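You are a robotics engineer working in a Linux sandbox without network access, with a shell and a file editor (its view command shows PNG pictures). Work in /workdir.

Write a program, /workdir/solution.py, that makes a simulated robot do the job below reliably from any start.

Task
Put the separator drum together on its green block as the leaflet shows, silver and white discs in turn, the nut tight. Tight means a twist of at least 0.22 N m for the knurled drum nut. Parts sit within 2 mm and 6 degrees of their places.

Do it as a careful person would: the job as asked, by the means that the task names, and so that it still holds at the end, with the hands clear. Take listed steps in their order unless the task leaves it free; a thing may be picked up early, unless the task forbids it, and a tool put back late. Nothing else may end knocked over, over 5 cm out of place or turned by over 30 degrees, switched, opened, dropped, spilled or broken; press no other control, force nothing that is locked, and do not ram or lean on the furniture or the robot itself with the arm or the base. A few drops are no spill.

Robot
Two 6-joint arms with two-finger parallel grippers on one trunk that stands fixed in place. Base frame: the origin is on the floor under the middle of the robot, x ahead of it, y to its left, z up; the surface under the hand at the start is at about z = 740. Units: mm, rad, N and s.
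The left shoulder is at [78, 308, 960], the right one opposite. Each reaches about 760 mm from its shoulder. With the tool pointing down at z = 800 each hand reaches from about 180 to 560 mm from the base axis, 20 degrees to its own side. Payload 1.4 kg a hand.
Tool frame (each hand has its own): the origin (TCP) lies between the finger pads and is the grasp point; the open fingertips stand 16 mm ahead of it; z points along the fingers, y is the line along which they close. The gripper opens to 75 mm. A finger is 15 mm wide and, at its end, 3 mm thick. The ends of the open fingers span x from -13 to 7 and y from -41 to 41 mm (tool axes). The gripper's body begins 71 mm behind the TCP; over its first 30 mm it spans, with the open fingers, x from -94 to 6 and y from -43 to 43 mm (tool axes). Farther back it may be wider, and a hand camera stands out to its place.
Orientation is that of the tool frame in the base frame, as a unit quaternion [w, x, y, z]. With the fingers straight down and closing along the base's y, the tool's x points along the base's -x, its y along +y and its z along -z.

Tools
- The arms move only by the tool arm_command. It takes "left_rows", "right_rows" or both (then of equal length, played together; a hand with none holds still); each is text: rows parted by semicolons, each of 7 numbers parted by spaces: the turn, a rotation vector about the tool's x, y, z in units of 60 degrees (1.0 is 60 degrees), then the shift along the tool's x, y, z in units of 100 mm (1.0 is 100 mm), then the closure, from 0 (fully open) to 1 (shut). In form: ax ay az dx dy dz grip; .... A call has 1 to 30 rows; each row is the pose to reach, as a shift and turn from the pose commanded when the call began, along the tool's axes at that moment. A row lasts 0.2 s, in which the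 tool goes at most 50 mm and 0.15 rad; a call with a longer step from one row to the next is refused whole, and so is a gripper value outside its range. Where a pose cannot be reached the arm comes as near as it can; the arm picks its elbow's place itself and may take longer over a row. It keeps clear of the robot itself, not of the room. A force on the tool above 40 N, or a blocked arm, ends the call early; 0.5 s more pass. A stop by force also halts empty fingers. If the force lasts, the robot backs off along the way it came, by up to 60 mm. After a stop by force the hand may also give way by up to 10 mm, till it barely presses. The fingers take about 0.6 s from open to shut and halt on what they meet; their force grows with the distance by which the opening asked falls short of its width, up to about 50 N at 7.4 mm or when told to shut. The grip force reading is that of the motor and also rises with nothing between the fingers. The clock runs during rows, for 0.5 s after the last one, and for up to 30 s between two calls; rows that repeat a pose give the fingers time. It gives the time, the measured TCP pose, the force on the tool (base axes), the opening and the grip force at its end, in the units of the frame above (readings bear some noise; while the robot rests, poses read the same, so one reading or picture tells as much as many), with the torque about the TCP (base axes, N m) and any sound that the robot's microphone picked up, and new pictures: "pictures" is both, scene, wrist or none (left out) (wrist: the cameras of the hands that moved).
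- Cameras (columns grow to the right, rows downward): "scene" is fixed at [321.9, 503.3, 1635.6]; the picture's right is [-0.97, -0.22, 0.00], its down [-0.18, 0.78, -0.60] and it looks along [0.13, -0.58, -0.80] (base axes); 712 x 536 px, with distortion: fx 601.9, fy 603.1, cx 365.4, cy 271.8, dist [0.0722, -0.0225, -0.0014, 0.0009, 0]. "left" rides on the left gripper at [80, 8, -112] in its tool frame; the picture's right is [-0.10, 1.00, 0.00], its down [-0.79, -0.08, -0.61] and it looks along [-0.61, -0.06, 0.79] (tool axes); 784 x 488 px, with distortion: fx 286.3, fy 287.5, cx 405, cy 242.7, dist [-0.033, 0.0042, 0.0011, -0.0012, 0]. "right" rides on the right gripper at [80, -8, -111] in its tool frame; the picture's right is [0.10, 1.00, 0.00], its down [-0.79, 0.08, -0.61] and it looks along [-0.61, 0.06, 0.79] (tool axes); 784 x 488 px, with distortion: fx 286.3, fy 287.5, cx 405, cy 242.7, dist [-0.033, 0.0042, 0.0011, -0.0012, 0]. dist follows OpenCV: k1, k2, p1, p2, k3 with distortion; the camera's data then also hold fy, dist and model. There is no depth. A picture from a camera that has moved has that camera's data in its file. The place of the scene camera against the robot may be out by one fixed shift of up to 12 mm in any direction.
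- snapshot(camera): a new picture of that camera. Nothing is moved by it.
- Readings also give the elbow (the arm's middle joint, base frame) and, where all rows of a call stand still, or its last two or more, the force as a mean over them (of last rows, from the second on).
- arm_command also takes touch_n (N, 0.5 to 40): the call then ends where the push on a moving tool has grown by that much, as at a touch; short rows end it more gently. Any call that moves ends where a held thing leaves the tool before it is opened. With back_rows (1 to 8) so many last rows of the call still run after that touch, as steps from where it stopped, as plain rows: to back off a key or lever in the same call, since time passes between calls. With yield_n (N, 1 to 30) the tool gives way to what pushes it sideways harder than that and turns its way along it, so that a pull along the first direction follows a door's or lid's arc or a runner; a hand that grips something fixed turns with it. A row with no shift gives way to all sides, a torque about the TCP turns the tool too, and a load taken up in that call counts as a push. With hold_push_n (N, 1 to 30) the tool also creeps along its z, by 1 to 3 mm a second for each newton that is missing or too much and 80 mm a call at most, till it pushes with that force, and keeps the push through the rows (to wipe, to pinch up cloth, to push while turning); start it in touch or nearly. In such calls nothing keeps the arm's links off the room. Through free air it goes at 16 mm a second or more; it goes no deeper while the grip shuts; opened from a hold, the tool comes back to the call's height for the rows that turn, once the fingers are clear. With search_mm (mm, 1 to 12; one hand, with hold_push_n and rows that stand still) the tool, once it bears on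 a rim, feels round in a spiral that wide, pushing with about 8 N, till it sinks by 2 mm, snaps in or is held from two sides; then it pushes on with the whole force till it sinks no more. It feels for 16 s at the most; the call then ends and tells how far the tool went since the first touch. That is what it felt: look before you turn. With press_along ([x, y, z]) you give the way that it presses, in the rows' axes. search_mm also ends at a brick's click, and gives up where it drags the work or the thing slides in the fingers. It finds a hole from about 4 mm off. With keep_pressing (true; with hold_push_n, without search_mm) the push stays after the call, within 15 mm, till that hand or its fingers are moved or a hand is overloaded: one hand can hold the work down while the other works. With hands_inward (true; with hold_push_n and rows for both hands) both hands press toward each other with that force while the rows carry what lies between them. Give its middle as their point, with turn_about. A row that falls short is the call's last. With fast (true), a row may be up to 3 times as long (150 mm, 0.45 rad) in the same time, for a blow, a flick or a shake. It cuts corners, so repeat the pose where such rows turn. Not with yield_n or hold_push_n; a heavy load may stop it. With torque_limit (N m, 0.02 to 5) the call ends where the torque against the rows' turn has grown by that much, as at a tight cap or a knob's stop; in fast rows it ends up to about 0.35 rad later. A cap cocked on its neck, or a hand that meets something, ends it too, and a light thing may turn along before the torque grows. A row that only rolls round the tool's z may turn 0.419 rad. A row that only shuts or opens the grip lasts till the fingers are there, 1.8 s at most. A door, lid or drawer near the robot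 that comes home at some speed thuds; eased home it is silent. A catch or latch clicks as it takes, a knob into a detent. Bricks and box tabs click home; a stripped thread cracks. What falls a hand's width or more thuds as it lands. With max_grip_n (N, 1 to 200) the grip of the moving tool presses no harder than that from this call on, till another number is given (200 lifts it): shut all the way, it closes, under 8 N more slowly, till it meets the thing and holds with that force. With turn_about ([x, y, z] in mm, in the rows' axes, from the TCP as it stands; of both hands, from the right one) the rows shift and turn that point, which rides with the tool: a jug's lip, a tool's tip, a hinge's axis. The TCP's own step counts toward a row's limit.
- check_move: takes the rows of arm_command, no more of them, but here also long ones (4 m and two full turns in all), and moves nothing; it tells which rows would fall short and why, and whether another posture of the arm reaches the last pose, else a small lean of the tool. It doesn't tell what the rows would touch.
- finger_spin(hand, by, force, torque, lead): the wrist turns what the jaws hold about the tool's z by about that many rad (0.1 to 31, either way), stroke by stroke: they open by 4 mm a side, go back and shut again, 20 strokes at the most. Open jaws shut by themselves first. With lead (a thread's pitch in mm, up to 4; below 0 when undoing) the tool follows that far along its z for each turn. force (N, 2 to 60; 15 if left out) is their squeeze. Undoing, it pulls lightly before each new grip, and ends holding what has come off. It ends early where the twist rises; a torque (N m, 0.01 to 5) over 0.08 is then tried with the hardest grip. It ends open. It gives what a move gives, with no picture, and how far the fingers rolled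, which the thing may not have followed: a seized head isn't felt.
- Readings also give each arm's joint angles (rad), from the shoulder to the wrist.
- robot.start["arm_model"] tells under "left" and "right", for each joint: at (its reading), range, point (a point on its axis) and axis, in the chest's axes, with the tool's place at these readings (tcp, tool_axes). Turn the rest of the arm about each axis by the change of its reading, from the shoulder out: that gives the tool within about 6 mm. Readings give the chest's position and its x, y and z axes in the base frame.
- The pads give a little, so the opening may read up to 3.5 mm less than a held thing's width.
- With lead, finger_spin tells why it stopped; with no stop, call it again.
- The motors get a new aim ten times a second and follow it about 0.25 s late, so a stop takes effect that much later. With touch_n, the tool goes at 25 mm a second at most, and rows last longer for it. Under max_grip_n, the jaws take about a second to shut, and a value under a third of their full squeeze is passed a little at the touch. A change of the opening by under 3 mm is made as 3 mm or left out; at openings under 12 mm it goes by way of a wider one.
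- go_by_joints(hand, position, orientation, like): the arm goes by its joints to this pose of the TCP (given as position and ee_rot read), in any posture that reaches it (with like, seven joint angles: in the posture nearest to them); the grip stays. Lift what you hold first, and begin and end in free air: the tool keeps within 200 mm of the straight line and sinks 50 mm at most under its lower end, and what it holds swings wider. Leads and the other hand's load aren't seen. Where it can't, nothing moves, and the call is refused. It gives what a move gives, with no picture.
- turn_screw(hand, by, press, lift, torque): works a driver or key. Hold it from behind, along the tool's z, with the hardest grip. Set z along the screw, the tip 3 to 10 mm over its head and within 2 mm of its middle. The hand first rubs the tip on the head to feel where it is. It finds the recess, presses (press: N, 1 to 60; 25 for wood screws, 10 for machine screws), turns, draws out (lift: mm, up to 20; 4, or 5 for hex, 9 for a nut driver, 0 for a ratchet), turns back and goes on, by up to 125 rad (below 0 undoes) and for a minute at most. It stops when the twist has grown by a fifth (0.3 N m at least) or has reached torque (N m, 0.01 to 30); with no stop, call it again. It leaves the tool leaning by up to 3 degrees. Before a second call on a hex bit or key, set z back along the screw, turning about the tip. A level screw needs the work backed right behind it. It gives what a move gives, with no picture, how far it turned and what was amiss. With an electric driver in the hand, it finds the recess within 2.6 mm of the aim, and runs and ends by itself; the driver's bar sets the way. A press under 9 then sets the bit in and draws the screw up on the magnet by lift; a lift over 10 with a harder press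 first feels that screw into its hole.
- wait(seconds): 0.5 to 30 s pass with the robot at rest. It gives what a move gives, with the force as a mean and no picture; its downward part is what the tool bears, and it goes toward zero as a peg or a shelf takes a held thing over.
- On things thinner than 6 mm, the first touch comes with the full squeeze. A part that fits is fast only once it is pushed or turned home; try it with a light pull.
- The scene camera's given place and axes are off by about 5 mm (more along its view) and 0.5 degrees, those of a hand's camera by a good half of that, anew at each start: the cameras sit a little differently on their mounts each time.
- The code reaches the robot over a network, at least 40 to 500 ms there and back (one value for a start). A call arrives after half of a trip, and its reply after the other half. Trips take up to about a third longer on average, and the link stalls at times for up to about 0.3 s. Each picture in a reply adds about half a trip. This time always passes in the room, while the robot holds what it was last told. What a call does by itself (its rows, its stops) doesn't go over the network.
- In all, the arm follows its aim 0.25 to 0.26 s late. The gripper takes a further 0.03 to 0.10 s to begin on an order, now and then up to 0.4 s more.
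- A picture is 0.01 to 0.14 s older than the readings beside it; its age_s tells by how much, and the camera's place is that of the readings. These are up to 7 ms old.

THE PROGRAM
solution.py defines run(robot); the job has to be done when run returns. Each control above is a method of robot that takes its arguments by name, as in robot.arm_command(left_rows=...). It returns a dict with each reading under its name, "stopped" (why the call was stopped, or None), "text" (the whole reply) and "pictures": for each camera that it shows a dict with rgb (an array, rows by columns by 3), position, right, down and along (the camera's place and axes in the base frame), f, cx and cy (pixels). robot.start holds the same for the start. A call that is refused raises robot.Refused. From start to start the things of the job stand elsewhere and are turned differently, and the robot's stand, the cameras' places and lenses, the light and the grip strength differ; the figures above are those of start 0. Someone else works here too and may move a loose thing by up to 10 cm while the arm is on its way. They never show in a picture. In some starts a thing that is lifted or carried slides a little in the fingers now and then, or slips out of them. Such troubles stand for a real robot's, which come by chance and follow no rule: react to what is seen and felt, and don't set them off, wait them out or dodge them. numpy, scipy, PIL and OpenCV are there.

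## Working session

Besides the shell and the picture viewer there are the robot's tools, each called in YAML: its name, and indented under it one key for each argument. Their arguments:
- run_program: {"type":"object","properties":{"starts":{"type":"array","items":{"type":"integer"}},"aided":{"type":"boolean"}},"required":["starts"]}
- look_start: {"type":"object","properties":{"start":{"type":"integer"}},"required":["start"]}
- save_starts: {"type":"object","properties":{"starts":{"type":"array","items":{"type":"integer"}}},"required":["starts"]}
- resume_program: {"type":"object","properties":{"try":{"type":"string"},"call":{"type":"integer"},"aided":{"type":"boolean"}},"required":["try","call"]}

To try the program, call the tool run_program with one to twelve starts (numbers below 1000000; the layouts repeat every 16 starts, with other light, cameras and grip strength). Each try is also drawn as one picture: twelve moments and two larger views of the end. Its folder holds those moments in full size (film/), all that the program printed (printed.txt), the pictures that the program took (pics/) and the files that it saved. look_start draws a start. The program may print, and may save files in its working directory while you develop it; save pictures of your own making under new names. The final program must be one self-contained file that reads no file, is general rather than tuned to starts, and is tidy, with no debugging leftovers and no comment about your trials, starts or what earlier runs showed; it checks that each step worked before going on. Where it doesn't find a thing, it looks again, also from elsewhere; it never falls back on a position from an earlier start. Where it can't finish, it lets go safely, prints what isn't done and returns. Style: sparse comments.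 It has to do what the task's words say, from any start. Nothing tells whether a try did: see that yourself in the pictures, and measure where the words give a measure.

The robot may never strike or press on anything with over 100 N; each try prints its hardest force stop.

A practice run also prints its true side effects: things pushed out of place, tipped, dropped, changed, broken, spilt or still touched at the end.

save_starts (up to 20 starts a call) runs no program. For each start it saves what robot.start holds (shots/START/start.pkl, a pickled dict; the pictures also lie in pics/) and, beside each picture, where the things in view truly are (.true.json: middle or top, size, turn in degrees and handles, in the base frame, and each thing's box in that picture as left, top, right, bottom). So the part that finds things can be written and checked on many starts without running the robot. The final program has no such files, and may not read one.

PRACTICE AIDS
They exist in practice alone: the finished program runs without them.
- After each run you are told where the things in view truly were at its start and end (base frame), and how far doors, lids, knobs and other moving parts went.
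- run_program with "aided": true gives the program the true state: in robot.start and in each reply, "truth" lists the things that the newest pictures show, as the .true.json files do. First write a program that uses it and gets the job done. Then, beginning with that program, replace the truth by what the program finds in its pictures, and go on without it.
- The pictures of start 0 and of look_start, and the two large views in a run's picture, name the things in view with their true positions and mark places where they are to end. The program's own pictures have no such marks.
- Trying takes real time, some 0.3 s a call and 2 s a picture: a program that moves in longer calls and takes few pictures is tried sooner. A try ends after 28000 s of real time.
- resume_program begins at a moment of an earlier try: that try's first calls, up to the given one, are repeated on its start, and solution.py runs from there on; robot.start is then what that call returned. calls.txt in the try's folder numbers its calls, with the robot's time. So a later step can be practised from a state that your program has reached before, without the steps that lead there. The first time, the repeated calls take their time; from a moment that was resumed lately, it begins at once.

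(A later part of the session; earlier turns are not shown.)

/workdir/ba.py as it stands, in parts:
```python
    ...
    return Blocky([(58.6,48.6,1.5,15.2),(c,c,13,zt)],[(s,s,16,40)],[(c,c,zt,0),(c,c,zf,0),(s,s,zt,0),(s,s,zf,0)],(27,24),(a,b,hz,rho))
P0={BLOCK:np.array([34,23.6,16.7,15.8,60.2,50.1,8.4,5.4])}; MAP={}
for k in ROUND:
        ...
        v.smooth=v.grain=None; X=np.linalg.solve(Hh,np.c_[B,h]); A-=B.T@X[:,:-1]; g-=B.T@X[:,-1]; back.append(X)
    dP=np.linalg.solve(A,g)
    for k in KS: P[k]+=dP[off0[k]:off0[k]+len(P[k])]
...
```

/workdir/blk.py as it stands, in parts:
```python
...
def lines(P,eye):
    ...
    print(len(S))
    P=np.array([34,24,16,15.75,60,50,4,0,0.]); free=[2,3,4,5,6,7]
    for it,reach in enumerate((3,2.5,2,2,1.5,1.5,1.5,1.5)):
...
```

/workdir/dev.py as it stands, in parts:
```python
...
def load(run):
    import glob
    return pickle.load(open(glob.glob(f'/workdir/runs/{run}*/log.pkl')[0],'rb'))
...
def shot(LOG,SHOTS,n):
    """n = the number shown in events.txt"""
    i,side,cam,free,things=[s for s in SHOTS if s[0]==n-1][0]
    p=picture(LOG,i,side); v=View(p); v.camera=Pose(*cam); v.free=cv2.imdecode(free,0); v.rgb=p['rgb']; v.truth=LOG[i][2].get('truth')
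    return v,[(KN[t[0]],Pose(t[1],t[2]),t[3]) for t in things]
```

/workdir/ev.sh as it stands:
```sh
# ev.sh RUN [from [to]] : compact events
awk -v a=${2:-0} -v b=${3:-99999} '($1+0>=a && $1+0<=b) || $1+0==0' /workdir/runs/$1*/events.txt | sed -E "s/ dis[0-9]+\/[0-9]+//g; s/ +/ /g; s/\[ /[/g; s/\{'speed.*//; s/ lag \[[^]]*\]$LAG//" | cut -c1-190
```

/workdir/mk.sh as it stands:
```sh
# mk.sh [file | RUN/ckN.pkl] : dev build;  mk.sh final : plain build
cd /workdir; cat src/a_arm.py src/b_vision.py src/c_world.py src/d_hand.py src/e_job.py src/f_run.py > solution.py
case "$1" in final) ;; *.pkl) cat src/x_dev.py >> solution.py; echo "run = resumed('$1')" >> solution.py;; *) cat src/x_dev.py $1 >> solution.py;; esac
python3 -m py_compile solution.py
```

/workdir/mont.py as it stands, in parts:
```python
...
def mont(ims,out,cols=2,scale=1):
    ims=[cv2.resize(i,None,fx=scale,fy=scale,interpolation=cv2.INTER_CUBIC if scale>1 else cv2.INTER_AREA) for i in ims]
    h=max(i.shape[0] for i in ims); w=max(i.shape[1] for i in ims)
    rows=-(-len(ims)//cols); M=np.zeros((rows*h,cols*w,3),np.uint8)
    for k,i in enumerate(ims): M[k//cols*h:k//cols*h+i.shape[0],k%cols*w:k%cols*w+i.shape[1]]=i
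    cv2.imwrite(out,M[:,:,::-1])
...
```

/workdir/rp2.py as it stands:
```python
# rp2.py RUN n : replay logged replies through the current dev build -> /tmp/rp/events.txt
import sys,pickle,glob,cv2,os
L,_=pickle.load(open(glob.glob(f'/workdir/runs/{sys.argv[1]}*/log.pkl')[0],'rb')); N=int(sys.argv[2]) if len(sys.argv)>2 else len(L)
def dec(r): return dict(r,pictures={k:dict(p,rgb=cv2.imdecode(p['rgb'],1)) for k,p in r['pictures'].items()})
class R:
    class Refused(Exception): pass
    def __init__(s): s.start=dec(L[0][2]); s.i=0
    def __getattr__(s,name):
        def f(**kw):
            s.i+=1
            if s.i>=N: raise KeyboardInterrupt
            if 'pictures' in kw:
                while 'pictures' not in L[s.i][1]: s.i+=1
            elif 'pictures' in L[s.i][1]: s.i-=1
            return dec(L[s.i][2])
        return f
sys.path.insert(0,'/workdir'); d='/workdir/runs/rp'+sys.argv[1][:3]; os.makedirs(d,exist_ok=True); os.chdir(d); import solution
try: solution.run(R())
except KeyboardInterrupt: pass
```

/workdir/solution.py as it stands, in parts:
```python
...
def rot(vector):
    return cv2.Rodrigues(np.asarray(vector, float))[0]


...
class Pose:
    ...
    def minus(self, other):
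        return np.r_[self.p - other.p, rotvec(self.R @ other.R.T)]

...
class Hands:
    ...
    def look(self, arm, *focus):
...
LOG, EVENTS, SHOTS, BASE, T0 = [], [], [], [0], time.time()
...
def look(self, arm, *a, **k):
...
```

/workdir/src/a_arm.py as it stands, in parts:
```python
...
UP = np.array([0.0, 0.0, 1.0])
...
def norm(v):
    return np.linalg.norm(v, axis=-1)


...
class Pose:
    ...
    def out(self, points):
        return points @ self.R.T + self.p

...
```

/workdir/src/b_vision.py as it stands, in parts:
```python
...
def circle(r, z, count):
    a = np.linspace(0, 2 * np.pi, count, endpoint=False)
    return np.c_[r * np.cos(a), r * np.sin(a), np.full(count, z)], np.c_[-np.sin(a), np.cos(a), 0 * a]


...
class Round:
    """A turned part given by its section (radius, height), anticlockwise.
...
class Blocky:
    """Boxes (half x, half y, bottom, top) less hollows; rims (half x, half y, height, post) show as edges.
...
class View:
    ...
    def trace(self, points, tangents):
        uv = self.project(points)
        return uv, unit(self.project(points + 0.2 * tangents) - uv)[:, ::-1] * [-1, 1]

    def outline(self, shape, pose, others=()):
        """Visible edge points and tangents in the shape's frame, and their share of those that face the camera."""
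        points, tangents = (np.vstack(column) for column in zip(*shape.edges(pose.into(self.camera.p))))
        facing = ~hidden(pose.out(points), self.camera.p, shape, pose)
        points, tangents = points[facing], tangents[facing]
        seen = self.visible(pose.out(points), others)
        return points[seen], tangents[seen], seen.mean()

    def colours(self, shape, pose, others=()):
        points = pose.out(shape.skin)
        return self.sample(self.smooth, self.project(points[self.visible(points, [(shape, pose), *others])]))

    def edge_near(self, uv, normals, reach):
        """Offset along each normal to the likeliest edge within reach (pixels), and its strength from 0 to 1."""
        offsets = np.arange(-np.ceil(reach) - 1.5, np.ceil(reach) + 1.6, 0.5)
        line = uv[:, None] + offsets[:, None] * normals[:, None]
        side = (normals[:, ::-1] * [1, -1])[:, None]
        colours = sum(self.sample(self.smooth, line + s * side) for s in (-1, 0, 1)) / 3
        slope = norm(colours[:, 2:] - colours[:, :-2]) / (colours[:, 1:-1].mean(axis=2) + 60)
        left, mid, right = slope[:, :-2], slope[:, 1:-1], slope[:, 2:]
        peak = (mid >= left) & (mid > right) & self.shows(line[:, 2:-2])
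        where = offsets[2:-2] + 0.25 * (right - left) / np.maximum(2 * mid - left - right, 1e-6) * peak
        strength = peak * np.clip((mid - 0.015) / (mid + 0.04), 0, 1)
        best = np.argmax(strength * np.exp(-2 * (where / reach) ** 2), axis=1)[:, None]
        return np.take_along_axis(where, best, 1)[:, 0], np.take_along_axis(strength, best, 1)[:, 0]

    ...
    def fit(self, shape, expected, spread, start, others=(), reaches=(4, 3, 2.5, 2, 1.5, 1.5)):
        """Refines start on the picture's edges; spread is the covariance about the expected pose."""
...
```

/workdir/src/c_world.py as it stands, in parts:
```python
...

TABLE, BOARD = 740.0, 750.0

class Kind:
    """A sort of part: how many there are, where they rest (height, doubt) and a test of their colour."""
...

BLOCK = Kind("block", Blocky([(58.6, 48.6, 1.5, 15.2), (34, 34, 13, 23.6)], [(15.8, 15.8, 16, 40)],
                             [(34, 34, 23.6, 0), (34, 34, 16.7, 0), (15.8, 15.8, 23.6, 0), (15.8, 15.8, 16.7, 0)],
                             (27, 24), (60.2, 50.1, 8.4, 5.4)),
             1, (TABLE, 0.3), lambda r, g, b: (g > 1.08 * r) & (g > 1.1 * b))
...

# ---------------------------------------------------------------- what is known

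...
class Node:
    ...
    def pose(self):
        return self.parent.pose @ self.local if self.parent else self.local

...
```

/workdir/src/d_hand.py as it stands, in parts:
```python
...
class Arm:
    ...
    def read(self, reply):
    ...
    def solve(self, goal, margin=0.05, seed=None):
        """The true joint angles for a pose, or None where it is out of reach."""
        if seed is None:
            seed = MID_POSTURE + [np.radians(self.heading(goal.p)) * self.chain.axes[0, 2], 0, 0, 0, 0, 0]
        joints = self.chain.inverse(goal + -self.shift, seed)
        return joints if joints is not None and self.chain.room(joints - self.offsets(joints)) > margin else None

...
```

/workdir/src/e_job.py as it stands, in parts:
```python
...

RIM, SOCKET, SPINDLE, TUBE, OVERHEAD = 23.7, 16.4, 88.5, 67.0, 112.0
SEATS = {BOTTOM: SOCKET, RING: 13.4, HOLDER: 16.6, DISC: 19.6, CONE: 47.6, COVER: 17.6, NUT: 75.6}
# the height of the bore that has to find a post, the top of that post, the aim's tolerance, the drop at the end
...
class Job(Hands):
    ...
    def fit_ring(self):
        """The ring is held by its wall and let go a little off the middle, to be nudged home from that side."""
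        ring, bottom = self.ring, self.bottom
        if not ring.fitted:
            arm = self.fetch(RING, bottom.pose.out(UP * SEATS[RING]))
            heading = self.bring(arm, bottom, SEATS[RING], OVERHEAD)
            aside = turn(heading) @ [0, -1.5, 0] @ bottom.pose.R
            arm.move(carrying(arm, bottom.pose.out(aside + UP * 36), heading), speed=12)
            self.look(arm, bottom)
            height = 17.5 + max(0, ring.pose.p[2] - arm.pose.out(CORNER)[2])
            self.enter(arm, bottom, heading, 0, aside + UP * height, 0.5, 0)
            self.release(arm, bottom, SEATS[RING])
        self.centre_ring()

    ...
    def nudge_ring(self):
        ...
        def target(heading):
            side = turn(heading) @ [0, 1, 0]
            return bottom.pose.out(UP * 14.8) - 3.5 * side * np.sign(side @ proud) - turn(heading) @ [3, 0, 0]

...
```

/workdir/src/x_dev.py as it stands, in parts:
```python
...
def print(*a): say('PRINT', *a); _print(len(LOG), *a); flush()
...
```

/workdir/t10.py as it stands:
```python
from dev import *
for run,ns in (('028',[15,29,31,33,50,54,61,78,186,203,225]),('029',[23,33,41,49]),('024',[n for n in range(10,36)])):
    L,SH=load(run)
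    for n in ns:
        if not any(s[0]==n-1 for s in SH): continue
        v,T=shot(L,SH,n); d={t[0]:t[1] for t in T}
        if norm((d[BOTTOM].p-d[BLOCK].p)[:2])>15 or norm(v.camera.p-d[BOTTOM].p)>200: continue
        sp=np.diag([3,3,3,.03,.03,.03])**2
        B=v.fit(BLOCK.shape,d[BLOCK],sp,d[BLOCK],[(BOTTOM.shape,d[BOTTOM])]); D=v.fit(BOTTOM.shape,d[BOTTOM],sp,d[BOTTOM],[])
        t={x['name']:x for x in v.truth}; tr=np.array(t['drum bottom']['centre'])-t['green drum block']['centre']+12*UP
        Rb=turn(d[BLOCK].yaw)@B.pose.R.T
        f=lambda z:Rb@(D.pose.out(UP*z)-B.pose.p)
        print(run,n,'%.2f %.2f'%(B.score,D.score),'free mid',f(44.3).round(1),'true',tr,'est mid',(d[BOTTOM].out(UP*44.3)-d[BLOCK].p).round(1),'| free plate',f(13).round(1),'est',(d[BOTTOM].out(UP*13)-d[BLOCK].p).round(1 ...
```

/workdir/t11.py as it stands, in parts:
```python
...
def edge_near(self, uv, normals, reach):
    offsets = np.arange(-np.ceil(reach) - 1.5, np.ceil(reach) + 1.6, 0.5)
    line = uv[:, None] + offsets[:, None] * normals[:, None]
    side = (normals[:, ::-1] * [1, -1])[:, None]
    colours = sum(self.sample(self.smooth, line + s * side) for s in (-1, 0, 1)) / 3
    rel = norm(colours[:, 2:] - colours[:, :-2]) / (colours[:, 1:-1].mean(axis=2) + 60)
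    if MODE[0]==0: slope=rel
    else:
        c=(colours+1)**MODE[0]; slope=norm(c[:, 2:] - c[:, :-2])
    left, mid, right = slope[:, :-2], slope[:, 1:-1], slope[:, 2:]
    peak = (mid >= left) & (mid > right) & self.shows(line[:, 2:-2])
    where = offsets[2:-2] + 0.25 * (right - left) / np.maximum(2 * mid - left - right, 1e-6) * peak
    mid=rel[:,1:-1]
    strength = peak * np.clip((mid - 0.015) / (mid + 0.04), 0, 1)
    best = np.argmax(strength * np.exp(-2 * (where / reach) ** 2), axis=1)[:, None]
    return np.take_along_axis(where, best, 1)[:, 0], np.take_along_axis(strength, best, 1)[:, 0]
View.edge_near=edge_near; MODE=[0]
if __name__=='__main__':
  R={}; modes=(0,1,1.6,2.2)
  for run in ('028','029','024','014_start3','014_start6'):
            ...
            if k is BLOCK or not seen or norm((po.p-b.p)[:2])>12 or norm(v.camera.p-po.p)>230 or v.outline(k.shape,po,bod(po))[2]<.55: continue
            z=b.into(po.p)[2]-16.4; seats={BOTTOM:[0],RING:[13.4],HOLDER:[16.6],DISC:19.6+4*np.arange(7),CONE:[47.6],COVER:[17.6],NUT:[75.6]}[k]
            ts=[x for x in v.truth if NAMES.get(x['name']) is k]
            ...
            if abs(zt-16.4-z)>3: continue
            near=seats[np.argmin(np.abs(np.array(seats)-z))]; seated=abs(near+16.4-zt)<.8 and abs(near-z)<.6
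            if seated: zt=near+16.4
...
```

```bash
cd /workdir; python3 - <<'E'
def sub(p,*pairs):
    s=open(p).read()
    for a,b in zip(pairs[::2],pairs[1::2]):
        assert s.count(a)==1,(p,a,s.count(a)); s=s.replace(a,b)
    open(p,'w').write(s)
open('ed.py','w').write('''def sub(p,*pairs):
    p='/workdir/src/'+p; s=open(p).read()
    for a,b in zip(pairs[::2],pairs[1::2]):
        assert s.count(a)==1,(p,a,s.count(a)); s=s.replace(a,b)
    open(p,'w').write(s)
def between(p,start,end,new):
    p='/workdir/src/'+p; s=open(p).read(); assert s.count(start)==1,(start,s.count(start)); i=s.index(start); j=s.index(end,i) if end else len(s)
    open(p,'w').write(s[:i]+new+s[j:])
''')
sub('src/b_vision.py',
'''        slope = norm(colours[:, 2:] - colours[:, :-2]) / (colours[:, 1:-1].mean(axis=2) + 60)
''','''        contrast = norm(colours[:, 3:-1] - colours[:, 1:-3]) / (colours[:, 2:-2].mean(axis=2) + 60)
        light = (colours + 1) ** 1.6
        slope = norm(light[:, 2:] - light[:, :-2])
''','np.clip((mid - 0.015) / (mid + 0.04), 0, 1)','np.clip((contrast - 0.015) / (contrast + 0.04), 0, 1)')
s=open('src/c_world.py').read()
a=s.index('BLOCK = Kind('); b=s.index('# ---------------------------------------------------------------- what is known')
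s=s[:a]+'''BLOCK = Kind("block", Blocky([(58.6, 48.6, 1, 15.3), (33.9, 33.9, 13, 24)], [(16, 16, 16, 40)],
                             [(33.9, 33.9, 24, 0), (33.9, 33.9, 16.5, 0), (16, 16, 24, 0), (16, 16, 16.5, 0)],
                             (27, 24.3), (59.55, 49.4, 8.1, 2.9)),
             1, (TABLE, 0.3), lambda r, g, b: (g > 1.08 * r) & (g > 1.1 * b))
BOTTOM = Kind("drum bottom", Round([(0, 8), (32, 8), (32, 14.1), (24.5, 14.1), (24.5, 16.1), (6.4, 19.8), (6.4, 76.3),
                                    (5.9, 76.3), (5.9, 87.7), (4.85, 88.7), (0, 88.7)], [2, 4, 9], [1], [5, 7], (28.5, 14.2)),
              1, (BOARD - 3, 5), pale, 0.6)
RING = Kind("sealing ring", Round([(29.6, 4.6), (25.5, 4.6), (25.5, 0), (29.6, 0), (29.6, 4.6)], [0, 1], [2, 3], [3], (27.5, 4.7)),
            1, (BOARD + 9, 0.5), lambda r, g, b: (r < 80) & (g < 80) & (b < 80))
HOLDER = Kind("disc holder", Round([(6.9, 0), (23.1, 0.35), (23.1, 0.5), (12.7, 11.2), (9.45, 11.2), (9.45, 47.3), (7.1, 50.3),
                                    (6.9, 50.3)], [1, 7], [5, 6], [2, 4], (17, 7)),
              1, (BOARD, 0.5), lambda r, g, b: (b > 1.5 * r) & (b > 1.22 * g), 0.1)
DISC = Kind("disc", Round([(10, 0), (23.9, 0), (23.9, 2), (13.95, 12), (10, 12)], [3, 4], [1, 2], [2], (19, 7.1)),
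            7, (BOARD + 12, 0.4), pale, 0.1)
CONE = Kind("red cone", Round([(10, 0), (24, 0), (24, 1.8), (14, 11.7), (12.5, 11.7), (12.5, 22), (10, 22)],
                              [5, 6], [1, 2], [2, 4], (19, 7)),
            1, (BOARD + 12, 0.4), lambda r, g, b: (r > 1.7 * g) & (r > 1.7 * b), 0.1)
COVER = Kind("drum cover", Round([(7, 0), (29.6, 0), (29.6, 35.5), (15.95, 49.3), (15.95, 58.1), (7, 58.1)],
                                 [2, 4, 5], [1], [1, 2, 3], (23, 42.4)),
             1, (BOARD - 3, 5), pale, 0.7)
NUT = Kind("drum nut", Round([(6.3, 0), (16, 0), (17.3, 1.6), (17.3, 11.2), (16, 13.1), (6.3, 13.1)],
                             [4, 5], [1, 2, 3], [2], (17.35, 6)),
           1, (BOARD, 0.5), lambda r, g, b: (r > 1.35 * b) & (g > 1.2 * b), 0.4)
KINDS = [BLOCK, CONE, HOLDER, RING, NUT, COVER, BOTTOM, DISC]
FOOT = Blocky([(14.5, 14.5, 0, 8)], [(0, 0, 0, 0)], [(14.5, 14.5, 0.3, 7.2)], (10, 0))


'''+s[b:]
s=s.replace("TABLE, BOARD = 740.0, 750.0","TABLE, BOARD = 740.0, 750.3")
open('src/c_world.py','w').write(s)
sub('src/e_job.py','= 23.7, 16.4, 88.5, 67.0, 112.0','= 24.0, 16.4, 88.7, 67.3, 112.0',
'RING: 13.4, HOLDER: 16.6, DISC: 19.6, CONE: 47.6, COVER: 17.6, NUT: 75.6}','RING: 14.1, HOLDER: 17.0, DISC: 20.0, CONE: 48.0, COVER: 17.9, NUT: 76.0}',
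'height = 17.5 + max','height = 18 + max','bottom.pose.out(UP * 14.8)','bottom.pose.out(UP * 15.3)')
E
sh mk.sh; sed -i 's/^View.edge_near=edge_near; MODE=\[0\]/View.edge_near=edge_near; MODE=[1.6]/; s/modes=(0,1,1.6,2.2)/modes=(1.6,)/; s/RING:\[13.4\],HOLDER:\[16.6\],DISC:19.6+4\*np.arange(7),CONE:\[47.6\],COVER:\[17.6\],NUT:\[75.6\]/RING:[14.1],HOLDER:[17],DISC:20+4*np.arange(7),CONE:[48],COVER:[17.9],NUT:[76]/; s/abs(near+16.4-zt)<.8 and abs(near-z)<.6/abs(near+16.4-zt)<1.1 and abs(near-z)<1/' t11.py; export OMP_NUM_THREADS=1 OPENBLAS_NUM_THREADS=1; timeout 200 python3 t11.py | sed -E 's/ +/ /g' | awk '{printf "%s; ", $0}'; timeout 100 python3 rp2.py 028 35 > /dev/null; echo; sh ev.sh rp028 | grep -E "held|foot" | cut -c1-150 | head -16
```

```text
disc held 024 left 12 mean [0.4] sd [0.36] score [0.67]; disc held 024 right 6 mean [0.62] sd [0.72] score [0.6]; disc held 029 left 12 mean [1.39] sd [0.45] score [0.62]; disc seat 024 left 12 mean [-0.05] sd [0.34] score [0.67]; disc seat 024 right 8 mean [0.07] sd [0.44] score [0.62]; disc seat 029 left 12 mean [-0.09] sd [0.69] score [0.61]; disc holder held 024 right 2 mean [0.99] sd [0.15] score [0.64]; disc holder held 029 right 3 mean [2.13] sd [0.45] score [0.53]; disc holder seat 024 left 5 mean [0.27] sd [0.41] score [0.65]; disc holder seat 024 right 4 mean [-0.04] sd [0.2] score [0.62]; disc holder seat 029 left 10 mean [0.59] sd [0.33] score [0.55]; drum bottom held 024 right 3 mean [0.11] sd [0.37] score [0.54]; drum bottom held 028 right 12 mean [0.49] sd [0.87] score [0.59]; drum bottom held 029 right 3 mean [-0.12] sd [0.24] score [0.51]; drum bottom seat 024 left 12 mean [-0.08] sd [0.15] score [0.64]; drum bottom seat 024 right 12 mean [-0.03] sd [0.61] score [0.64]; drum bottom seat 029 left 12 mean [0.41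] sd [0.27] score [0.53]; drum bottom seat 029 right 3 mean [-0.01] sd [0.28] score [0.57]; drum cover held 024 right 3 mean [-0.6] sd [0.4] score [0.61]; drum cover held 029 right 5 mean [1.35] sd [0.4] score [0.61]; drum cover seat 024 right 12 mean [0.44] sd [0.63] score [0.62]; drum cover seat 029 right 11 mean [1.28] sd [0.18] score [0.61]; drum nut held 024 right 12 mean [0.25] sd [1.04] score [0.75]; drum nut held 029 right 11 mean [1.93] sd [0.51] score [0.73]; drum nut seat 024 right 3 mean [1.09] sd [0.24] score [0.64]; drum nut seat 029 right 3 mean [1.17] sd [0.58] score [0.64]; red cone held 024 left 3 mean [0.1] sd [0.39] score [0.69]; red cone held 029 left 3 mean [1.52] sd [0.47] score [0.65]; sealing ring held 024 right 6 mean [0.31] sd [0.68] score [0.7]; sealing ring held 029 right 5 mean [1.05] sd [0.35] score [0.71]; sealing ring seat 024 left 12 mean [0.15] sd [0.24] score [0.63]; sealing ring seat 024 right 12 mean [-0.08] sd [0.42] score [0.66]; sealing ring seat 029 left 12 mean [0.17] sd [0.17] score [0.6]; sealing ring seat 029 right 4 mean [0.98] sd [0.1] score [0.65]; 
 13 held drum bottom seen59 local [19.2 0.2 49.4] at [521.4 -206.6 778.7] tilt 0.1 open 12.0 true tilt 0 err [-0.4 -1.2 -1. ]
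 15 held drum bottom seen52 local [19.3 0.2 49.3] at [437.9 -60.7 824.6] tilt 0.2 open 12.0 true tilt 0 err [0.2 -1.2 -0.1]
 18 held drum bottom seen39 local [19.3 0.1 49.3] at [438.4 -63.2 823.3] tilt 0.6 open 12.0 true tilt 1 err [1.5 -0.6 0.9]
 18 foot 42 0.78 0.42 true 45
 20 held drum bottom seen43 local [19.5 0.1 49.1] at [436.8 -63. 823.7] tilt 0.7 open 12.0 true tilt 0 err [1.1 -1.7 0.3]
 20 foot 42 0.51 0.43 true 44
 22 held drum bottom seen43 local [19.6 0.1 49. ] at [438.5 -62.5 826. ] tilt 0.4 open 12.0 true tilt 1 err [2.2 -1.6 0.6]
 22 foot 43 0.65 0.46 true 45
```

```bash
cd /workdir; export OMP_NUM_THREADS=1 OPENBLAS_NUM_THREADS=1; timeout 200 python3 t10.py | sed -E 's/ +/ /g; s/est mid.*block/ block/; s/cam.*//'
```

```text
028 15 0.59 0.52 free mid [ -1. 0.8 129.7] true [ 0. 2. 129.]  blocktilt [-0. -0.6 0.3] 
028 29 0.52 0.60 free mid [-3.4 1.7 93.9] true [-3. 2. 94.]  blocktilt [-0.1 -1.2 -0.1] 
028 31 0.56 0.63 free mid [ 1.1 0.2 73.5] true [ 1. 2. 71.]  blocktilt [-0.5 0.2 0.2] 
028 33 0.56 0.62 free mid [ 1.5 0.8 73.7] true [ 1. 3. 72.]  blocktilt [-0.4 0.2 0.2] 
028 50 0.50 0.58 free mid [-2.6 3.4 93.2] true [-2. 3. 93.]  blocktilt [-0.3 -1.2 -0.1] 
028 54 0.57 0.61 free mid [ 1.1 2.3 71.3] true [ 1. 2. 72.]  blocktilt [-2. -1. -0.3] 
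028 61 0.56 0.61 free mid [ 1.8 3.2 71.9] true [ 2. 3. 72.]  blocktilt [-1.9 -1.1 -0.4] 
028 78 0.52 0.60 free mid [-1.9 1.2 92.3] true [-2. 2. 93.]  blocktilt [ 0.6 -1.2 0.1] 
028 186 0.57 0.60 free mid [ 1.6 4.3 71.9] true [ 2. 4. 72.]  blocktilt [-1.9 -1. -0.3] 
028 203 0.57 0.59 free mid [ 2.9 4. 72.5] true [ 3. 3. 73.]  blocktilt [-1.8 -0.9 -0.4] 
028 225 0.58 0.61 free mid [ 1.6 2.8 70.8] true [ 2. 2. 71.]  blocktilt [-1.8 -0.9 -0.3] 
029 23 0.57 0.51 free mid [ -2.4 0.2 127.8] true [ -2. 0. 128.]  blocktilt [ 0.2 -0.5 0.3] 
029 33 0.57 0.52 free mid [-3.4 1.2 93.1] true [-3. 1. 93.]  blocktilt [ 0.5 -0.6 0.1] 
029 41 0.64 0.51 free mid [ 0.6 1.6 71.7] true [ 0. 2. 72.]  blocktilt [ 0.5 -0.7 0.1] 
024 16 0.60 0.53 free mid [ -1.3 -2.7 128.5] true [ -1. -1. 128.]  blocktilt [ 0.8 -0.7 0.4] 
024 26 0.53 0.54 free mid [-0.3 0.9 93. ] true [-1. 2. 93.]  blocktilt [ 0.6 -0.9 0.2] 
024 30 0.57 0.54 free mid [ 1.2 1. 71.6] true [ 0. 2. 72.]  blocktilt [ 0.6 -0.8 0.1] 
```

```bash
cd /workdir; export OMP_NUM_THREADS=1 OPENBLAS_NUM_THREADS=1; sed -i 's/P=np.array(\[34,24,16,15.75,60,50,4,0,0.\])/P=np.array(eval(sys.argv[1]),float)/' blk.py; (timeout 200 python3 blk.py "[33.9,24,16.5,16,60.2,50.1,5.4,0,0]" | tail -2 &  timeout 200 python3 blk.py "[33.9,24,16.5,16,59.55,49.4,2.9,0,0]" | tail -2; wait); cat > t12.py <<'E'
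from dev import *
ims=[]
for run,n in (('028',54),('024',26)):
    L,SH=load(run); v,T=shot(L,SH,n); d={t[0]:t[1] for t in T}; sp=np.diag([3,3,3,.03,.03,.03])**2
    B=v.fit(BLOCK.shape,d[BLOCK],sp,d[BLOCK],[(BOTTOM.shape,d[BOTTOM])]); P,t,_=v.outline(BLOCK.shape,B.pose,[(BOTTOM.shape,d[BOTTOM])])
    uv,nr=v.trace(B.pose.out(P),t@B.pose.R.T); off,st=v.edge_near(uv,nr,2); S=3
    im=cv2.resize(v.rgb,None,fx=S,fy=S,interpolation=cv2.INTER_CUBIC); im=(255*(im/255.)**.7).astype(np.uint8)
    for u,nn,o,s in zip(uv,nr,off,st):
        a=tuple(((u+.5)*S-.5).round().astype(int)); cv2.circle(im,a,1,(255,0,255),-1)
        if s>.15: cv2.line(im,a,tuple(((u+nn*o*4+.5)*S-.5).round().astype(int)),(255,255,0),1)
    c=np.clip(uv.mean(0),135,[784-135,488-135]); x0,y0=((c-135)*S).astype(int); ims.append(im[y0:y0+780,x0:x0+800][::-1,::-1].copy())
mont(ims,'v/a.png',cols=2)
E
timeout 100 python3 t12.py
```

```text
[33.9  24.   16.31 16.13 59.93 49.83  3.19  0.14  0.  ] 
[33.9  24.   16.3  16.13 59.94 49.84  3.2   0.13  0.  ] {'floor': [0.44, 0.34], 'sock': [0.63, 0.5], 'top': [0.66, 0.58], 'foot': [0.73, 0.61], 'far': [0.6, 0.5], 'post': [0.73, 0.52], 'near': [0.72, 0.55]}
[33.9  24.   16.27 16.13 60.24 50.01  3.74  0.77  0.  ] 
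[33.9  24.   16.27 16.13 60.25 50.02  3.7   0.82  0.  ] {'post': [0.75, 0.57], 'top': [0.66, 0.58], 'foot': [0.73, 0.61], 'floor': [0.41, 0.32], 'sock': [0.62, 0.5], 'far': [0.6, 0.49], 'near': [0.74, 0.55]}
```

View /workdir/v/a.png

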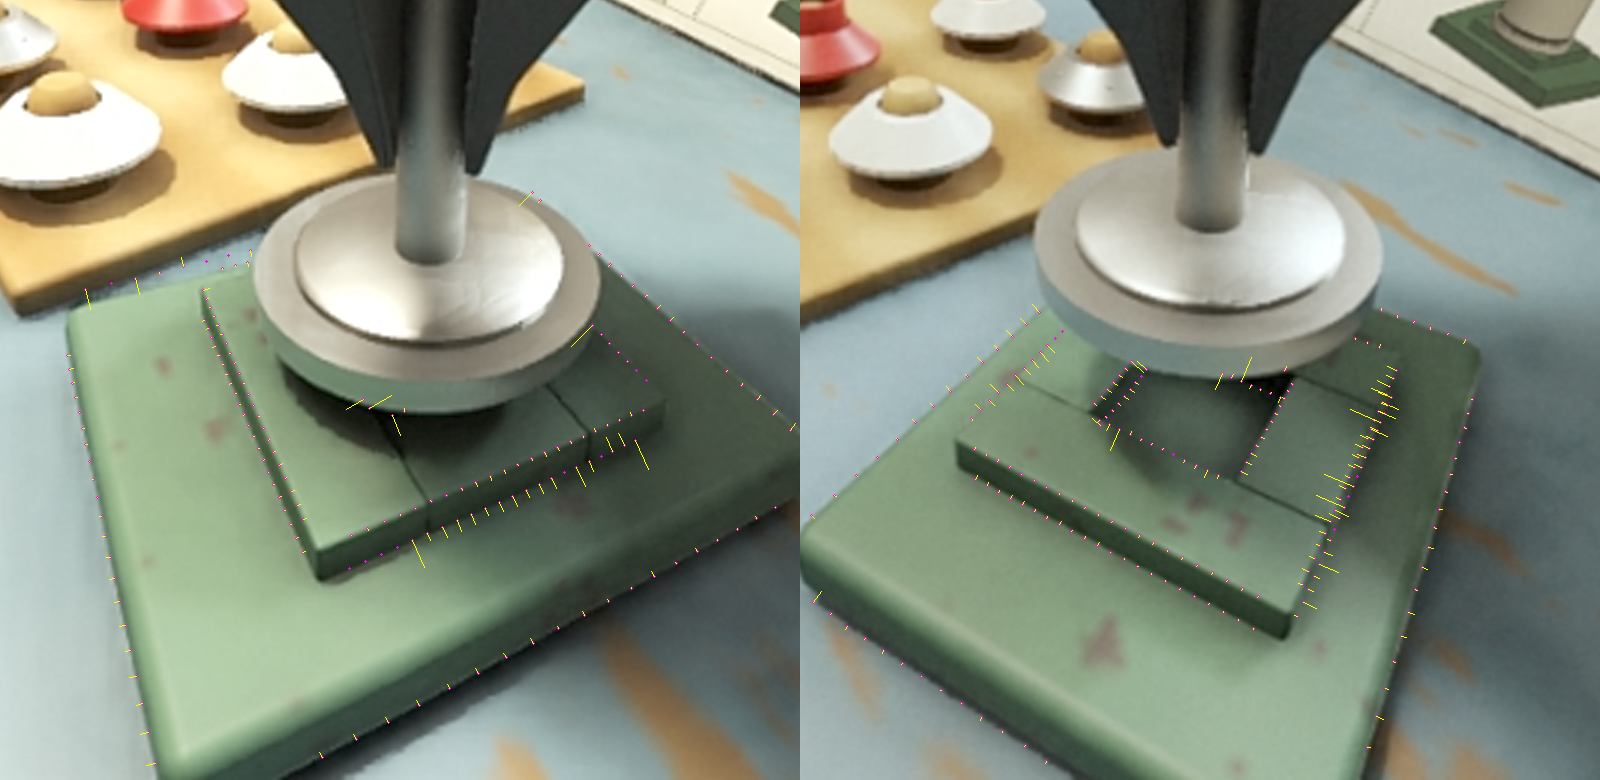

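```bash
cd /workdir; export OMP_NUM_THREADS=1 OPENBLAS_NUM_THREADS=1; python3 - <<'E'
from ed import *
sub('c_world.py','[(33.9, 33.9, 24, 0), (33.9, 33.9, 16.5, 0), (16, 16, 24, 0), (16, 16, 16.5, 0)]','[(34, 34, 24, 0), (34, 34, 16.2, 0), (16.1, 16.1, 24, 0), (16.1, 16.1, 16.2, 0)]','(59.55, 49.4, 8.1, 2.9)','(60.1, 50, 8.1, 3.4)','[(58.6, 48.6, 1, 15.3), (33.9, 33.9, 13, 24)]','[(59, 49, 1.2, 15), (34, 34, 13, 24)]')
s=open('ba.py').read()
s=s.replace("np.array([34,23.6,16.7,15.8,60.2,50.1,8.4,5.4])","np.array([34,24,16.2,16.1,60.1,50,8.1,3.4])").replace("    dP=np.linalg.solve(A,g)","    A[:8,:8]+=1e7*np.eye(8); dP=np.linalg.solve(A,g)")
open('ba.py','w').write(s)
E
(timeout 400 python3 -u ba.py 1.6 024 028 029 014_start3 014_start6 > /tmp/ba2.txt 2>&1 & timeout 200 python3 t10.py | sed -E 's/ +/ /g; s/est mid.*block/ block/; s/cam.*//'; wait); tail -9 /tmp/ba2.txt
```

```text
028 15 0.61 0.52 free mid [ -1.1 0.7 130.8] true [ 0. 2. 129.]  blocktilt [-0.3 -0.3 0.2] 
028 29 0.55 0.60 free mid [-3.5 0.7 94.8] true [-3. 2. 94.]  blocktilt [ 0.3 -1. 0. ] 
028 31 0.57 0.63 free mid [ 0.6 1.9 71.9] true [ 1. 2. 71.]  blocktilt [-2.1 -0.9 -0.3] 
028 33 0.57 0.62 free mid [ 0.9 2.6 72.1] true [ 1. 3. 72.]  blocktilt [-2.1 -0.9 -0.3] 
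028 50 0.54 0.58 free mid [-2.7 2.1 94.2] true [-2. 3. 93.]  blocktilt [ 0.4 -0.9 0. ] 
028 54 0.58 0.61 free mid [ 0.8 1.7 72.3] true [ 1. 2. 72.]  blocktilt [-2.2 -0.8 -0.3] 
028 61 0.57 0.61 free mid [ 1.6 2.5 72.9] true [ 2. 3. 72.]  blocktilt [-2. -0.8 -0.4] 
028 78 0.53 0.60 free mid [-2. 0.6 93.4] true [-2. 2. 93.]  blocktilt [ 0.4 -0.8 0.1] 
028 186 0.58 0.60 free mid [ 1.3 3.6 72.9] true [ 2. 4. 72.]  blocktilt [-2. -0.7 -0.3] 
028 203 0.56 0.59 free mid [ 2.6 3.1 73.5] true [ 3. 3. 73.]  blocktilt [-1.5 -0.7 -0.3] 
028 225 0.59 0.61 free mid [ 1.3 2.1 71.7] true [ 2. 2. 71.]  blocktilt [-1.8 -0.6 -0.2] 
029 23 0.58 0.51 free mid [ -3.1 -0.1 128.7] true [ -2. 0. 128.]  blocktilt [ 0.1 -0.4 0.3] 
029 33 0.57 0.52 free mid [-4.1 0.8 93.9] true [-3. 1. 93.]  blocktilt [ 0.4 -0.5 0. ] 
029 41 0.61 0.51 free mid [-0.1 1.1 72.3] true [ 0. 2. 72.]  blocktilt [ 0.3 -0.6 0.1] 
024 16 0.63 0.53 free mid [ -2.1 -2.2 129.6] true [ -1. -1. 128.]  blocktilt [ 0.3 -0.7 0.2] 
024 26 0.54 0.54 free mid [-0.9 0.5 94. ] true [-1. 2. 93.]  blocktilt [ 0.3 -0.9 -0. ] 
024 30 0.58 0.54 free mid [ 0.6 0.4 72.4] true [ 0. 2. 72.]  blocktilt [ 0.4 -0.7 -0. ] 
6 score 0.5816 rms 0.1901
block 165 ray 0.15 [34.0, 24.0, 16.2, 16.1, 60.1, 50.0, 8.1, 3.4]
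drum bottom 139 ray 0.13 [(0.0, 8.99), (32.08, 8.99), (32.08, 15.12), (24.58, 15.12), (24.58, 17.16), (6.43, 19.8), (6.43, 76.3), (5.93, 76.3), (5.93, 87.7), (4.87, 90.0), (0.0, 90.0)]
sealing ring 128 ray 0.07 [(29.72, 5.35), (25.62, 5.35), (25.62, 0.66), (29.72, 0.66), (29.72, 5.35)]
disc holder 62 ray 0.12 [(6.94, 0.0), (23.16, 1.17), (23.16, 1.19), (13.13, 11.61), (9.47, 11.61), (9.47, 48.15), (7.06, 51.23), (6.94, 51.23)]
disc 356 ray 0.10 [(10.04, 0.92), (23.92, 0.92), (23.92, 2.86), (13.95, 12.93), (10.04, 12.93)]
red cone 58 ray 0.10 [(10.04, 0.63), (24.02, 0.63), (24.02, 2.42), (14.36, 12.06), (12.48, 12.06), (12.48, 22.65), (10.04, 22.65)]
drum cover 85 ray 0.09 [(7.0, 0.81), (29.68, 0.81), (29.68, 36.46), (15.99, 50.14), (15.99, 59.05), (7.0, 59.05)]
drum nut 46 ray 0.06 [(6.3, 0.81), (16.04, 0.81), (17.4, 2.68), (17.4, 12.11), (16.04, 14.13), (6.3, 14.13)]
```

```bash
cd /workdir; export OMP_NUM_THREADS=1 OPENBLAS_NUM_THREADS=1; cat > t13.py <<'E'
from dev import *
def mk(c,zt,zf,s,a,b,hz,rho,slab=True): return Blocky([(58.6,48.6,1.5,15.2),(c,c,13,zt)],[(s,s,16,40)],[(c,c,zt,0),(c,c,zf,0),(s,s,zt,0),(s,s,zf,0)],(27,24),(a,b,hz,rho) if slab else None)
V={'A':mk(33.9,24,16.5,16,59.55,49.4,8.1,2.9),'B':mk(34,24,16.2,16.1,60.1,50,8.1,3.4),'C':mk(33.85,23.8,16.1,16,59.8,49.75,8,3.4),'D':mk(33.85,24,16.3,16,0,0,0,0,False)}
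for run,ns in (('028',[15,29,31,33,50,54,61,78,186,203,225]),('029',[23,33,41,49]),('024',range(10,36))):
    L,SH=load(run); R={}
    for n in ns:
        if not any(s[0]==n-1 for s in SH): continue
        v,T=shot(L,SH,n); d={t[0]:t[1] for t in T}
        if norm((d[BOTTOM].p-d[BLOCK].p)[:2])>15 or norm(v.camera.p-d[BOTTOM].p)>200: continue
        D=v.fit(BOTTOM.shape,d[BOTTOM],np.diag([3,3,3,.004,.004,.004])**2,d[BOTTOM],[])
        t={x['name']:x for x in v.truth}; tr=np.array(t['drum bottom']['centre'])-t['green drum block']['centre']+12*UP
        for k,sh in V.items():
            B=v.fit(sh,d[BLOCK],np.diag([3,3,3,.003,.003,.01])**2,d[BLOCK],[(BOTTOM.shape,d[BOTTOM])])
            R.setdefault((tr[2]<80,k),[]).append([*(D.pose.out(UP*44.3)-B.pose.p-tr),B.score])
    for k in sorted(R): print(run,'low' if k[0] else 'high',k[1],len(R[k]),np.mean(R[k],0),np.std(R[k],0)[:3])
E
timeout 200 python3 t13.py | sed -E 's/ +/ /g'
```

```text
028 high A 4 [ 0.98 -0.76 0.5 0.5 ] [0.61 0.38 0.42]
028 high B 4 [ 0.57 -1.25 1.22 0.54] [0.72 0.4 0.47]
028 high C 4 [ 0.96 -0.73 0.3 0.53] [0.65 0.45 0.42]
028 high D 4 [ 0.77 -0.84 0.79 0.58] [0.58 0.4 0.33]
028 low A 7 [ 0.51 -1.44 1.14 0.5 ] [0.27 0.72 0.75]
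028 low B 7 [ 0.48 -1.45 1.11 0.52] [0.28 0.31 0.28]
028 low C 7 [ 0.81 -0.89 0.34 0.52] [0.27 0.3 0.31]
028 low D 7 [ 0.53 -1.1 0.97 0.62] [0.26 0.27 0.28]
029 high A 2 [0.38 0.61 0.18 0.56] [0.1 0.14 0.08]
029 high B 2 [-0.36 0.06 0.97 0.57] [0.08 0.08 0.02]
029 high C 2 [0.27 0.49 0.1 0.57] [0.07 0.1 0.1 ]
029 high D 2 [-0.27 0.29 0.75 0.58] [0.07 0.14 0.04]
029 low A 1 [ 1.28 0.04 -0.4 0.63] [0. 0. 0.]
029 low B 1 [ 0.54 -0.59 0.25 0.6 ] [0. 0. 0.]
029 low C 1 [ 1.18 -0.12 -0.44 0.6 ] [0. 0. 0.]
029 low D 1 [ 0.23 -0.5 0.35 0.65] [0. 0. 0.]
024 high A 2 [ 1.3 -0.43 0.52 0.55] [0.75 0.13 0.88]
024 high B 2 [ 0.71 -0.96 1.39 0.58] [0.62 0.19 0.55]
024 high C 2 [ 1.24 -0.55 0.45 0.57] [0.59 0.12 0.5 ]
024 high D 2 [ 0.64 -0.98 1.51 0.6 ] [0.32 0.36 0.11]
024 low A 1 [ 1.94 -0.36 -0.76 0.55] [0. 0. 0.]
024 low B 1 [ 1.32 -1.16 0.22 0.57] [0. 0. 0.]
024 low C 1 [ 1.84 -0.66 -0.57 0.56] [0. 0. 0.]
024 low D 1 [ 1.11 -1.25 0.41 0.54] [0. 0. 0.]
```

```bash
cd /workdir; export OMP_NUM_THREADS=1 OPENBLAS_NUM_THREADS=1; cat > rp2.py <<'E'
# rp2.py RUN [n [tag [solution]]] : replay logged replies through the current dev build (synced by commanded pose) -> runs/rpNNNtag
import sys,pickle,glob,cv2,os,numpy as np,importlib.util
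L,_=pickle.load(open(glob.glob(f'/workdir/runs/{sys.argv[1]}*/log.pkl')[0],'rb')); N=min(len(L),int(sys.argv[2]) if len(sys.argv)>2 else 9999); del _
sp=importlib.util.spec_from_file_location('solution',sys.argv[4] if len(sys.argv)>4 else '/workdir/solution.py'); S=importlib.util.module_from_spec(sp); sys.modules['solution']=S; sp.loader.exec_module(S)
def dec(r): return dict(r,pictures={k:dict(p,rgb=cv2.imdecode(p['rgb'],1)) for k,p in r['pictures'].items()})
def told(r,side): w,x,y,z=r[side+'_ee_rot']; return S.Pose(S.Rotation.from_quat([x,y,z,w]).as_matrix(),r[side+'_position'])
def step(C,kw):
    side='left' if 'left_rows' in kw else 'right'; rows=np.array([[float(x) for x in r.split()] for r in kw[side+'_rows'].split(';')]); r=rows[-1]
    C[side]=C[side]@S.Pose(S.rot(r[:3]*np.pi/3),r[3:6]*100)
    k='look' if 'pictures' in kw else 'grip' if 'max_grip_n' in kw and np.abs(rows[:,:6]).max()<1e-4 else 'pulse' if len(rows)<=3 else 'move'
    return side,k,C[side],r[6]
C={s:told(L[0][2],s) for s in ('left','right')}; INFO=[None]
for name,kw,r in L[1:]: INFO.append(step(C,kw) if name=='arm_command' else (None,)*4)
class R:
    class Refused(Exception): pass
    def __init__(s): s.start=dec(L[0][2]); s.i=0; s.C={k:told(L[0][2],k) for k in C}; s.lost=0; s.look={}
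    def arm_command(s,**kw):
        side,k,c,g=step(s.C,kw)
        if s.i>=N-1 or s.lost>25: raise KeyboardInterrupt
        for j in range(s.i+1,min(N,s.i+40)):
            s2,k2,c2,g2=INFO[j]
            if s2 is None: continue
            d=c.minus(c2); near=s2==side and abs(g-g2)<.02 and S.norm(d[:3])<(45 if k in('look','grip') else 22) and S.norm(d[3:])<.12
            if near and k==k2: s.i=j; s.lost=0; break
            if k=='pulse' or (k=='look' and s2==side and not near): s.lost+=1; break
        else: s.lost+=1
        S.NOW[0]=s.i+1
        if k=='look':
            if INFO[s.i][:2]==(side,'look'): s.look[side]=s.i
            return dec(L[s.look[side]][2])
        return dict(L[s.i][2],pictures={})
S.NOW=[0]; S.say=lambda *a:S.EVENTS.append('%3d/%d '%(len(S.LOG),S.NOW[0])+' '.join(str(x) for x in a)); S.checkpoint=lambda J:None
d='/workdir/runs/rp'+sys.argv[1][:3]+(sys.argv[3] if len(sys.argv)>3 else ''); os.makedirs(d,exist_ok=True); os.chdir(d)
try: S.run(R())
except KeyboardInterrupt: pass
E
cat > he.py <<'E'
# he.py RUNDIRS : held errors at low hovers and seat reports, by kind
import sys,re,glob,numpy as np
np.set_printoptions(precision=1,suppress=True)
for run in sys.argv[1:]:
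    R={}; lines=open(glob.glob(f'/workdir/runs/{run}*/events.txt')[0]).read().split('\n'); last=None
    vec=lambda s:np.array([float(x) for x in s.split()])
    for l in lines:
        m=re.search(r'held (.*?) seen.* err \[(.*)\]',l)
        if m: last=(m[1],vec(m[2]))
        if ' dip ' in l and last: R.setdefault(last[0],[]).append(last[1]); last=None
        if ' grip ' in l: last=None
    print(run,lines[-1][:12],'; '.join('%s %d %s'%(k.split()[-1],len(v),np.mean(v,0)) for k,v in R.items()))
    print('   seats:',' '.join('%s %s'%(m[1].split()[-1][:3],re.sub(' +',' ',m[2]).strip()) +';' for l in lines for m in [re.search(r'REPORT (.*?) seen local \[(.*?)\]',l)] if m))
E
sh mk.sh; cp solution.py /tmp/solB.py; sed 's/(60.1, 50, 8.1, 3.4)/(59.8, 49.75, 8, 3.4)/; s/\[(34, 34, 24, 0), (34, 34, 16.2, 0), (16.1, 16.1, 24, 0), (16.1, 16.1, 16.2, 0)\]/[(33.85, 33.85, 23.8, 0), (33.85, 33.85, 16.1, 0), (16, 16, 23.8, 0), (16, 16, 16.1, 0)]/' solution.py > /tmp/solC.py
for v in B C; do (for r in 028 029 024; do timeout 170 python3 rp2.py $r 370 $v /tmp/sol$v.py >/dev/null; done) & done; wait; python3 he.py 028 rp028B rp028C 029 rp029B rp029C 024 rp024B rp024C
```

```text
028  bottom 9 [ 0.2 -1.4  1.5]
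   seats: 
rp028B  
   seats: 
rp028C  
   seats: 
029  bottom 1 [ 1.1 -0.5  0.3]; ring 1 [ 0.3 -0.3  0.6]; holder 1 [-0.3 -0.2  1.9]; disc 7 [ 1.2  0.  -0.1]; cone 1 [0.9 1.2 0. ]; cover 1 [ 1.1 -0.3  0.2]; nut 1 [1.6 0.1 0.4]
   seats: bot -0.3 0. 17.3; rin 0.5 -0.7 14.2; rin -0.1 0. 13.4; hol -0.2 0. 16.4; dis 0.1 -0.2 19.9; dis -0.5 0.4 23.5; dis 0. 0.6 27.1; dis -0.2 0.5 31.3; dis -0.5 -0.1 36.; dis -0.1 0.5 39.8; dis -0.5 0.1 43.1; con -0.3 0.3 47.5; cov 0.6 -0.4 19.3; nut 0. -0.4 86.3; rin -0.3 -0.3 13.6; cov 0.8 0.4 17.7; nut 0.3 -0.1 75.6;
rp029B  bottom 1 [ 0.8 -0.4 -0.2]
   seats: bot -0.2 0. 16.3;
rp029C  bottom 1 [ 0.9 -0.4 -0.4]; ring 1 [-0.5 -1.   1. ]; holder 1 [-0.4 -0.6  1.9]
   seats: bot -0.2 0. 16.2; rin -0.4 0.2 13.8; hol 0. 0.1 16.6;
024  bottom 1 [ 1.5 -0.5  0.3]; ring 1 [ 1.8  0.1 -0.2]; holder 1 [ 1.1 -0.6  0.8]; disc 7 [ 1.9 -0.3 -0.3]; cone 1 [1.5 0.9 0.5]; cover 1 [ 1.6  0.1 -0.2]; nut 1 [ 1.9 -0.3 -0.7]
   seats: bot -0.2 0.2 16.9; rin -2.6 0.8 15.; rin 0.7 -0. 13.3; hol 0. -0. 16.; dis 0. -0. 19.7; dis 0.4 0.4 23.4; dis 0.1 0.7 27.3; dis 0.2 0.1 31.8; dis 0.1 0.5 35.7; dis 0.4 0.1 39.4; dis 0.2 0.3 42.9; con 0.5 0.3 46.8; cov 0.2 0.2 17.8; nut -0.8 -0.2 85.8; nut -0.2 -0.3 75.5;
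rp024B  bottom 1 [ 1.1 -1.1  0. ]
   seats: bot -0.2 -0.3 16.;
rp024C  bottom 1 [ 1.2 -1.1 -0.2]
   seats: bot -0.2 -0.3 15.8;
```

```bash
cd /workdir; for r in rp028B rp029B rp024B; do sh ev.sh $r | tail -42 | grep -vE "held|^ *$" | cut -c1-130 | head -12; echo; done
```

```text
 8/8 move r t18 [515.2 -207.2 809.7] d [2.9 6.3 -52.4] err [-0.9 -1.1 5.6 -0. -0.3 -0.2]
 9/9 ASTRAY drum bottom [-1.4 -0.6 2.9 0. 0. 0. ]
 9/9 look r jump [-0.4 -0.6 0.4] blo47/7 hol79/6 nut64/2 bot53/2
 10/10 move r t20 [513.9 -207.7 800.6] d [-0.1 1.1 -15.1] err [-0.1 -0.2 2.3 -0. -0.1 -0.3]
 10/10 dip True 2.4 -> 2.4 [0. 0. 0.]
 11/11 grip r [0 200] 12.0 59.4 shift [-0.1 -0.2 -0.7]
 12/12 move r t24 [513.6 -208.1 832.2] d [0. 0. 30.] err [-0.4 0.1 -1.3 0. -0.1 0. ]
 13/13 look r jump [0.2 -0.5 0.3] blo49/0 hol79/1 nut65/0 bot59/0
 14/14 move r t32 [431.2 -65.8 877.4] d [-82.2 142.8 46.1] err [-0.4 0.1 -0.6 -0. 0.3 0.4]
 15/15 look r jump [0.3 0.5 0.4] blo60/1 bot52/0
 16/16 move r t34 [431. -65.8 877.3] d [-0.1 -0.5 0.1] err [-0.9 -0.4 -0.4 -0.1 0.2 0.8]
 17/17 move l t39 [353.9 19.3 838.3] d [67.3 -405. -119.9] err [-8.4 4.6 -2.4 0.8 0.1 -0.7]

 31/33 look r jump [-0.2 -0.7 -0.3] blo56/0 con45/1 bot51/1
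 32/34 move r t86 [506.2 -46.7 816.3] d [4.9 -0.5 -20.1] err [-1.9 -0.9 -2.5 -1. -0. -0.8]
 35/37 trim 2.14 -> 0.18 in 3
 36/41 look r jump [-0.3 0.1 0.1] blo61/0 con50/2 bot51/0
 40/45 dip False 8.4 -> 3.2 [-1.6 -1. -5.2]
 41/46 shake [0.2 0.1 -5.7]
 42/47 grip r [20.1] 19.9 0.2 shift [-0.4 -0.2 -1.7]
 43/48 move r t108 [503.6 -47.1 883.1] d [0. 0. 80.9] err [-0.9 -0.4 -0.7 0. 0. -0. ]
 44/49 look r jump [0.6 -0.8 0.1] blo55/0 con51/2 bot58/0
 44/49 == REPORT drum bottom seen local [-0.2 0. 16.3] tilt 0.1 ('drum bottom', array([0., 0.]), [756.0, 845.0], 0, 99.0)
 44/49 STEP fit_ring []
 44/49 PLAN sealing ring [506.9 -314.4 759.5] right swing 0 pitch 25 [] rubber sealing ring

 39/29 trim 0.92 -> 0.74 in 10
 40/30 look r jump [-0. -0. -0.5] blo56/1 bot53/0
 50/30 trim 0.63 -> 0.63 in 10
 51/30 look r jump [0. 0.1 -0.1] blo56/0 bot53/0
 52/31 dip True 8.7 -> 1.4 [-1.8 -0.9 -7.2]
 53/32 move r t64 [451.1 -85. 804.6] d [0.1 -0.4 -5.1] err [0.2 -0.3 0.9 -0.2 0.1 0.2]
 54/33 grip r [20.1] 20.0 0.1 shift [-0.1 -0. -0. ]
 55/34 move r t69 [451.2 -85.3 884.4] d [0. 0. 79.] err [0.4 -0.7 0.1 0.1 0.1 -0.1]
 56/35 look r jump [0. 0.1 0.8] blo50/0 bot59/0
 56/35 == REPORT drum bottom seen local [-0.2 -0.3 16. ] tilt 0.5 ('drum bottom', array([-1., 0.]), [756.0, 845.0], 0, 21.0)
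 56/35 STEP fit_ring []
 56/35 PLAN sealing ring [431.7 -356.9 759.3] right swing 0 pitch 25 [] rubber sealing ring
```

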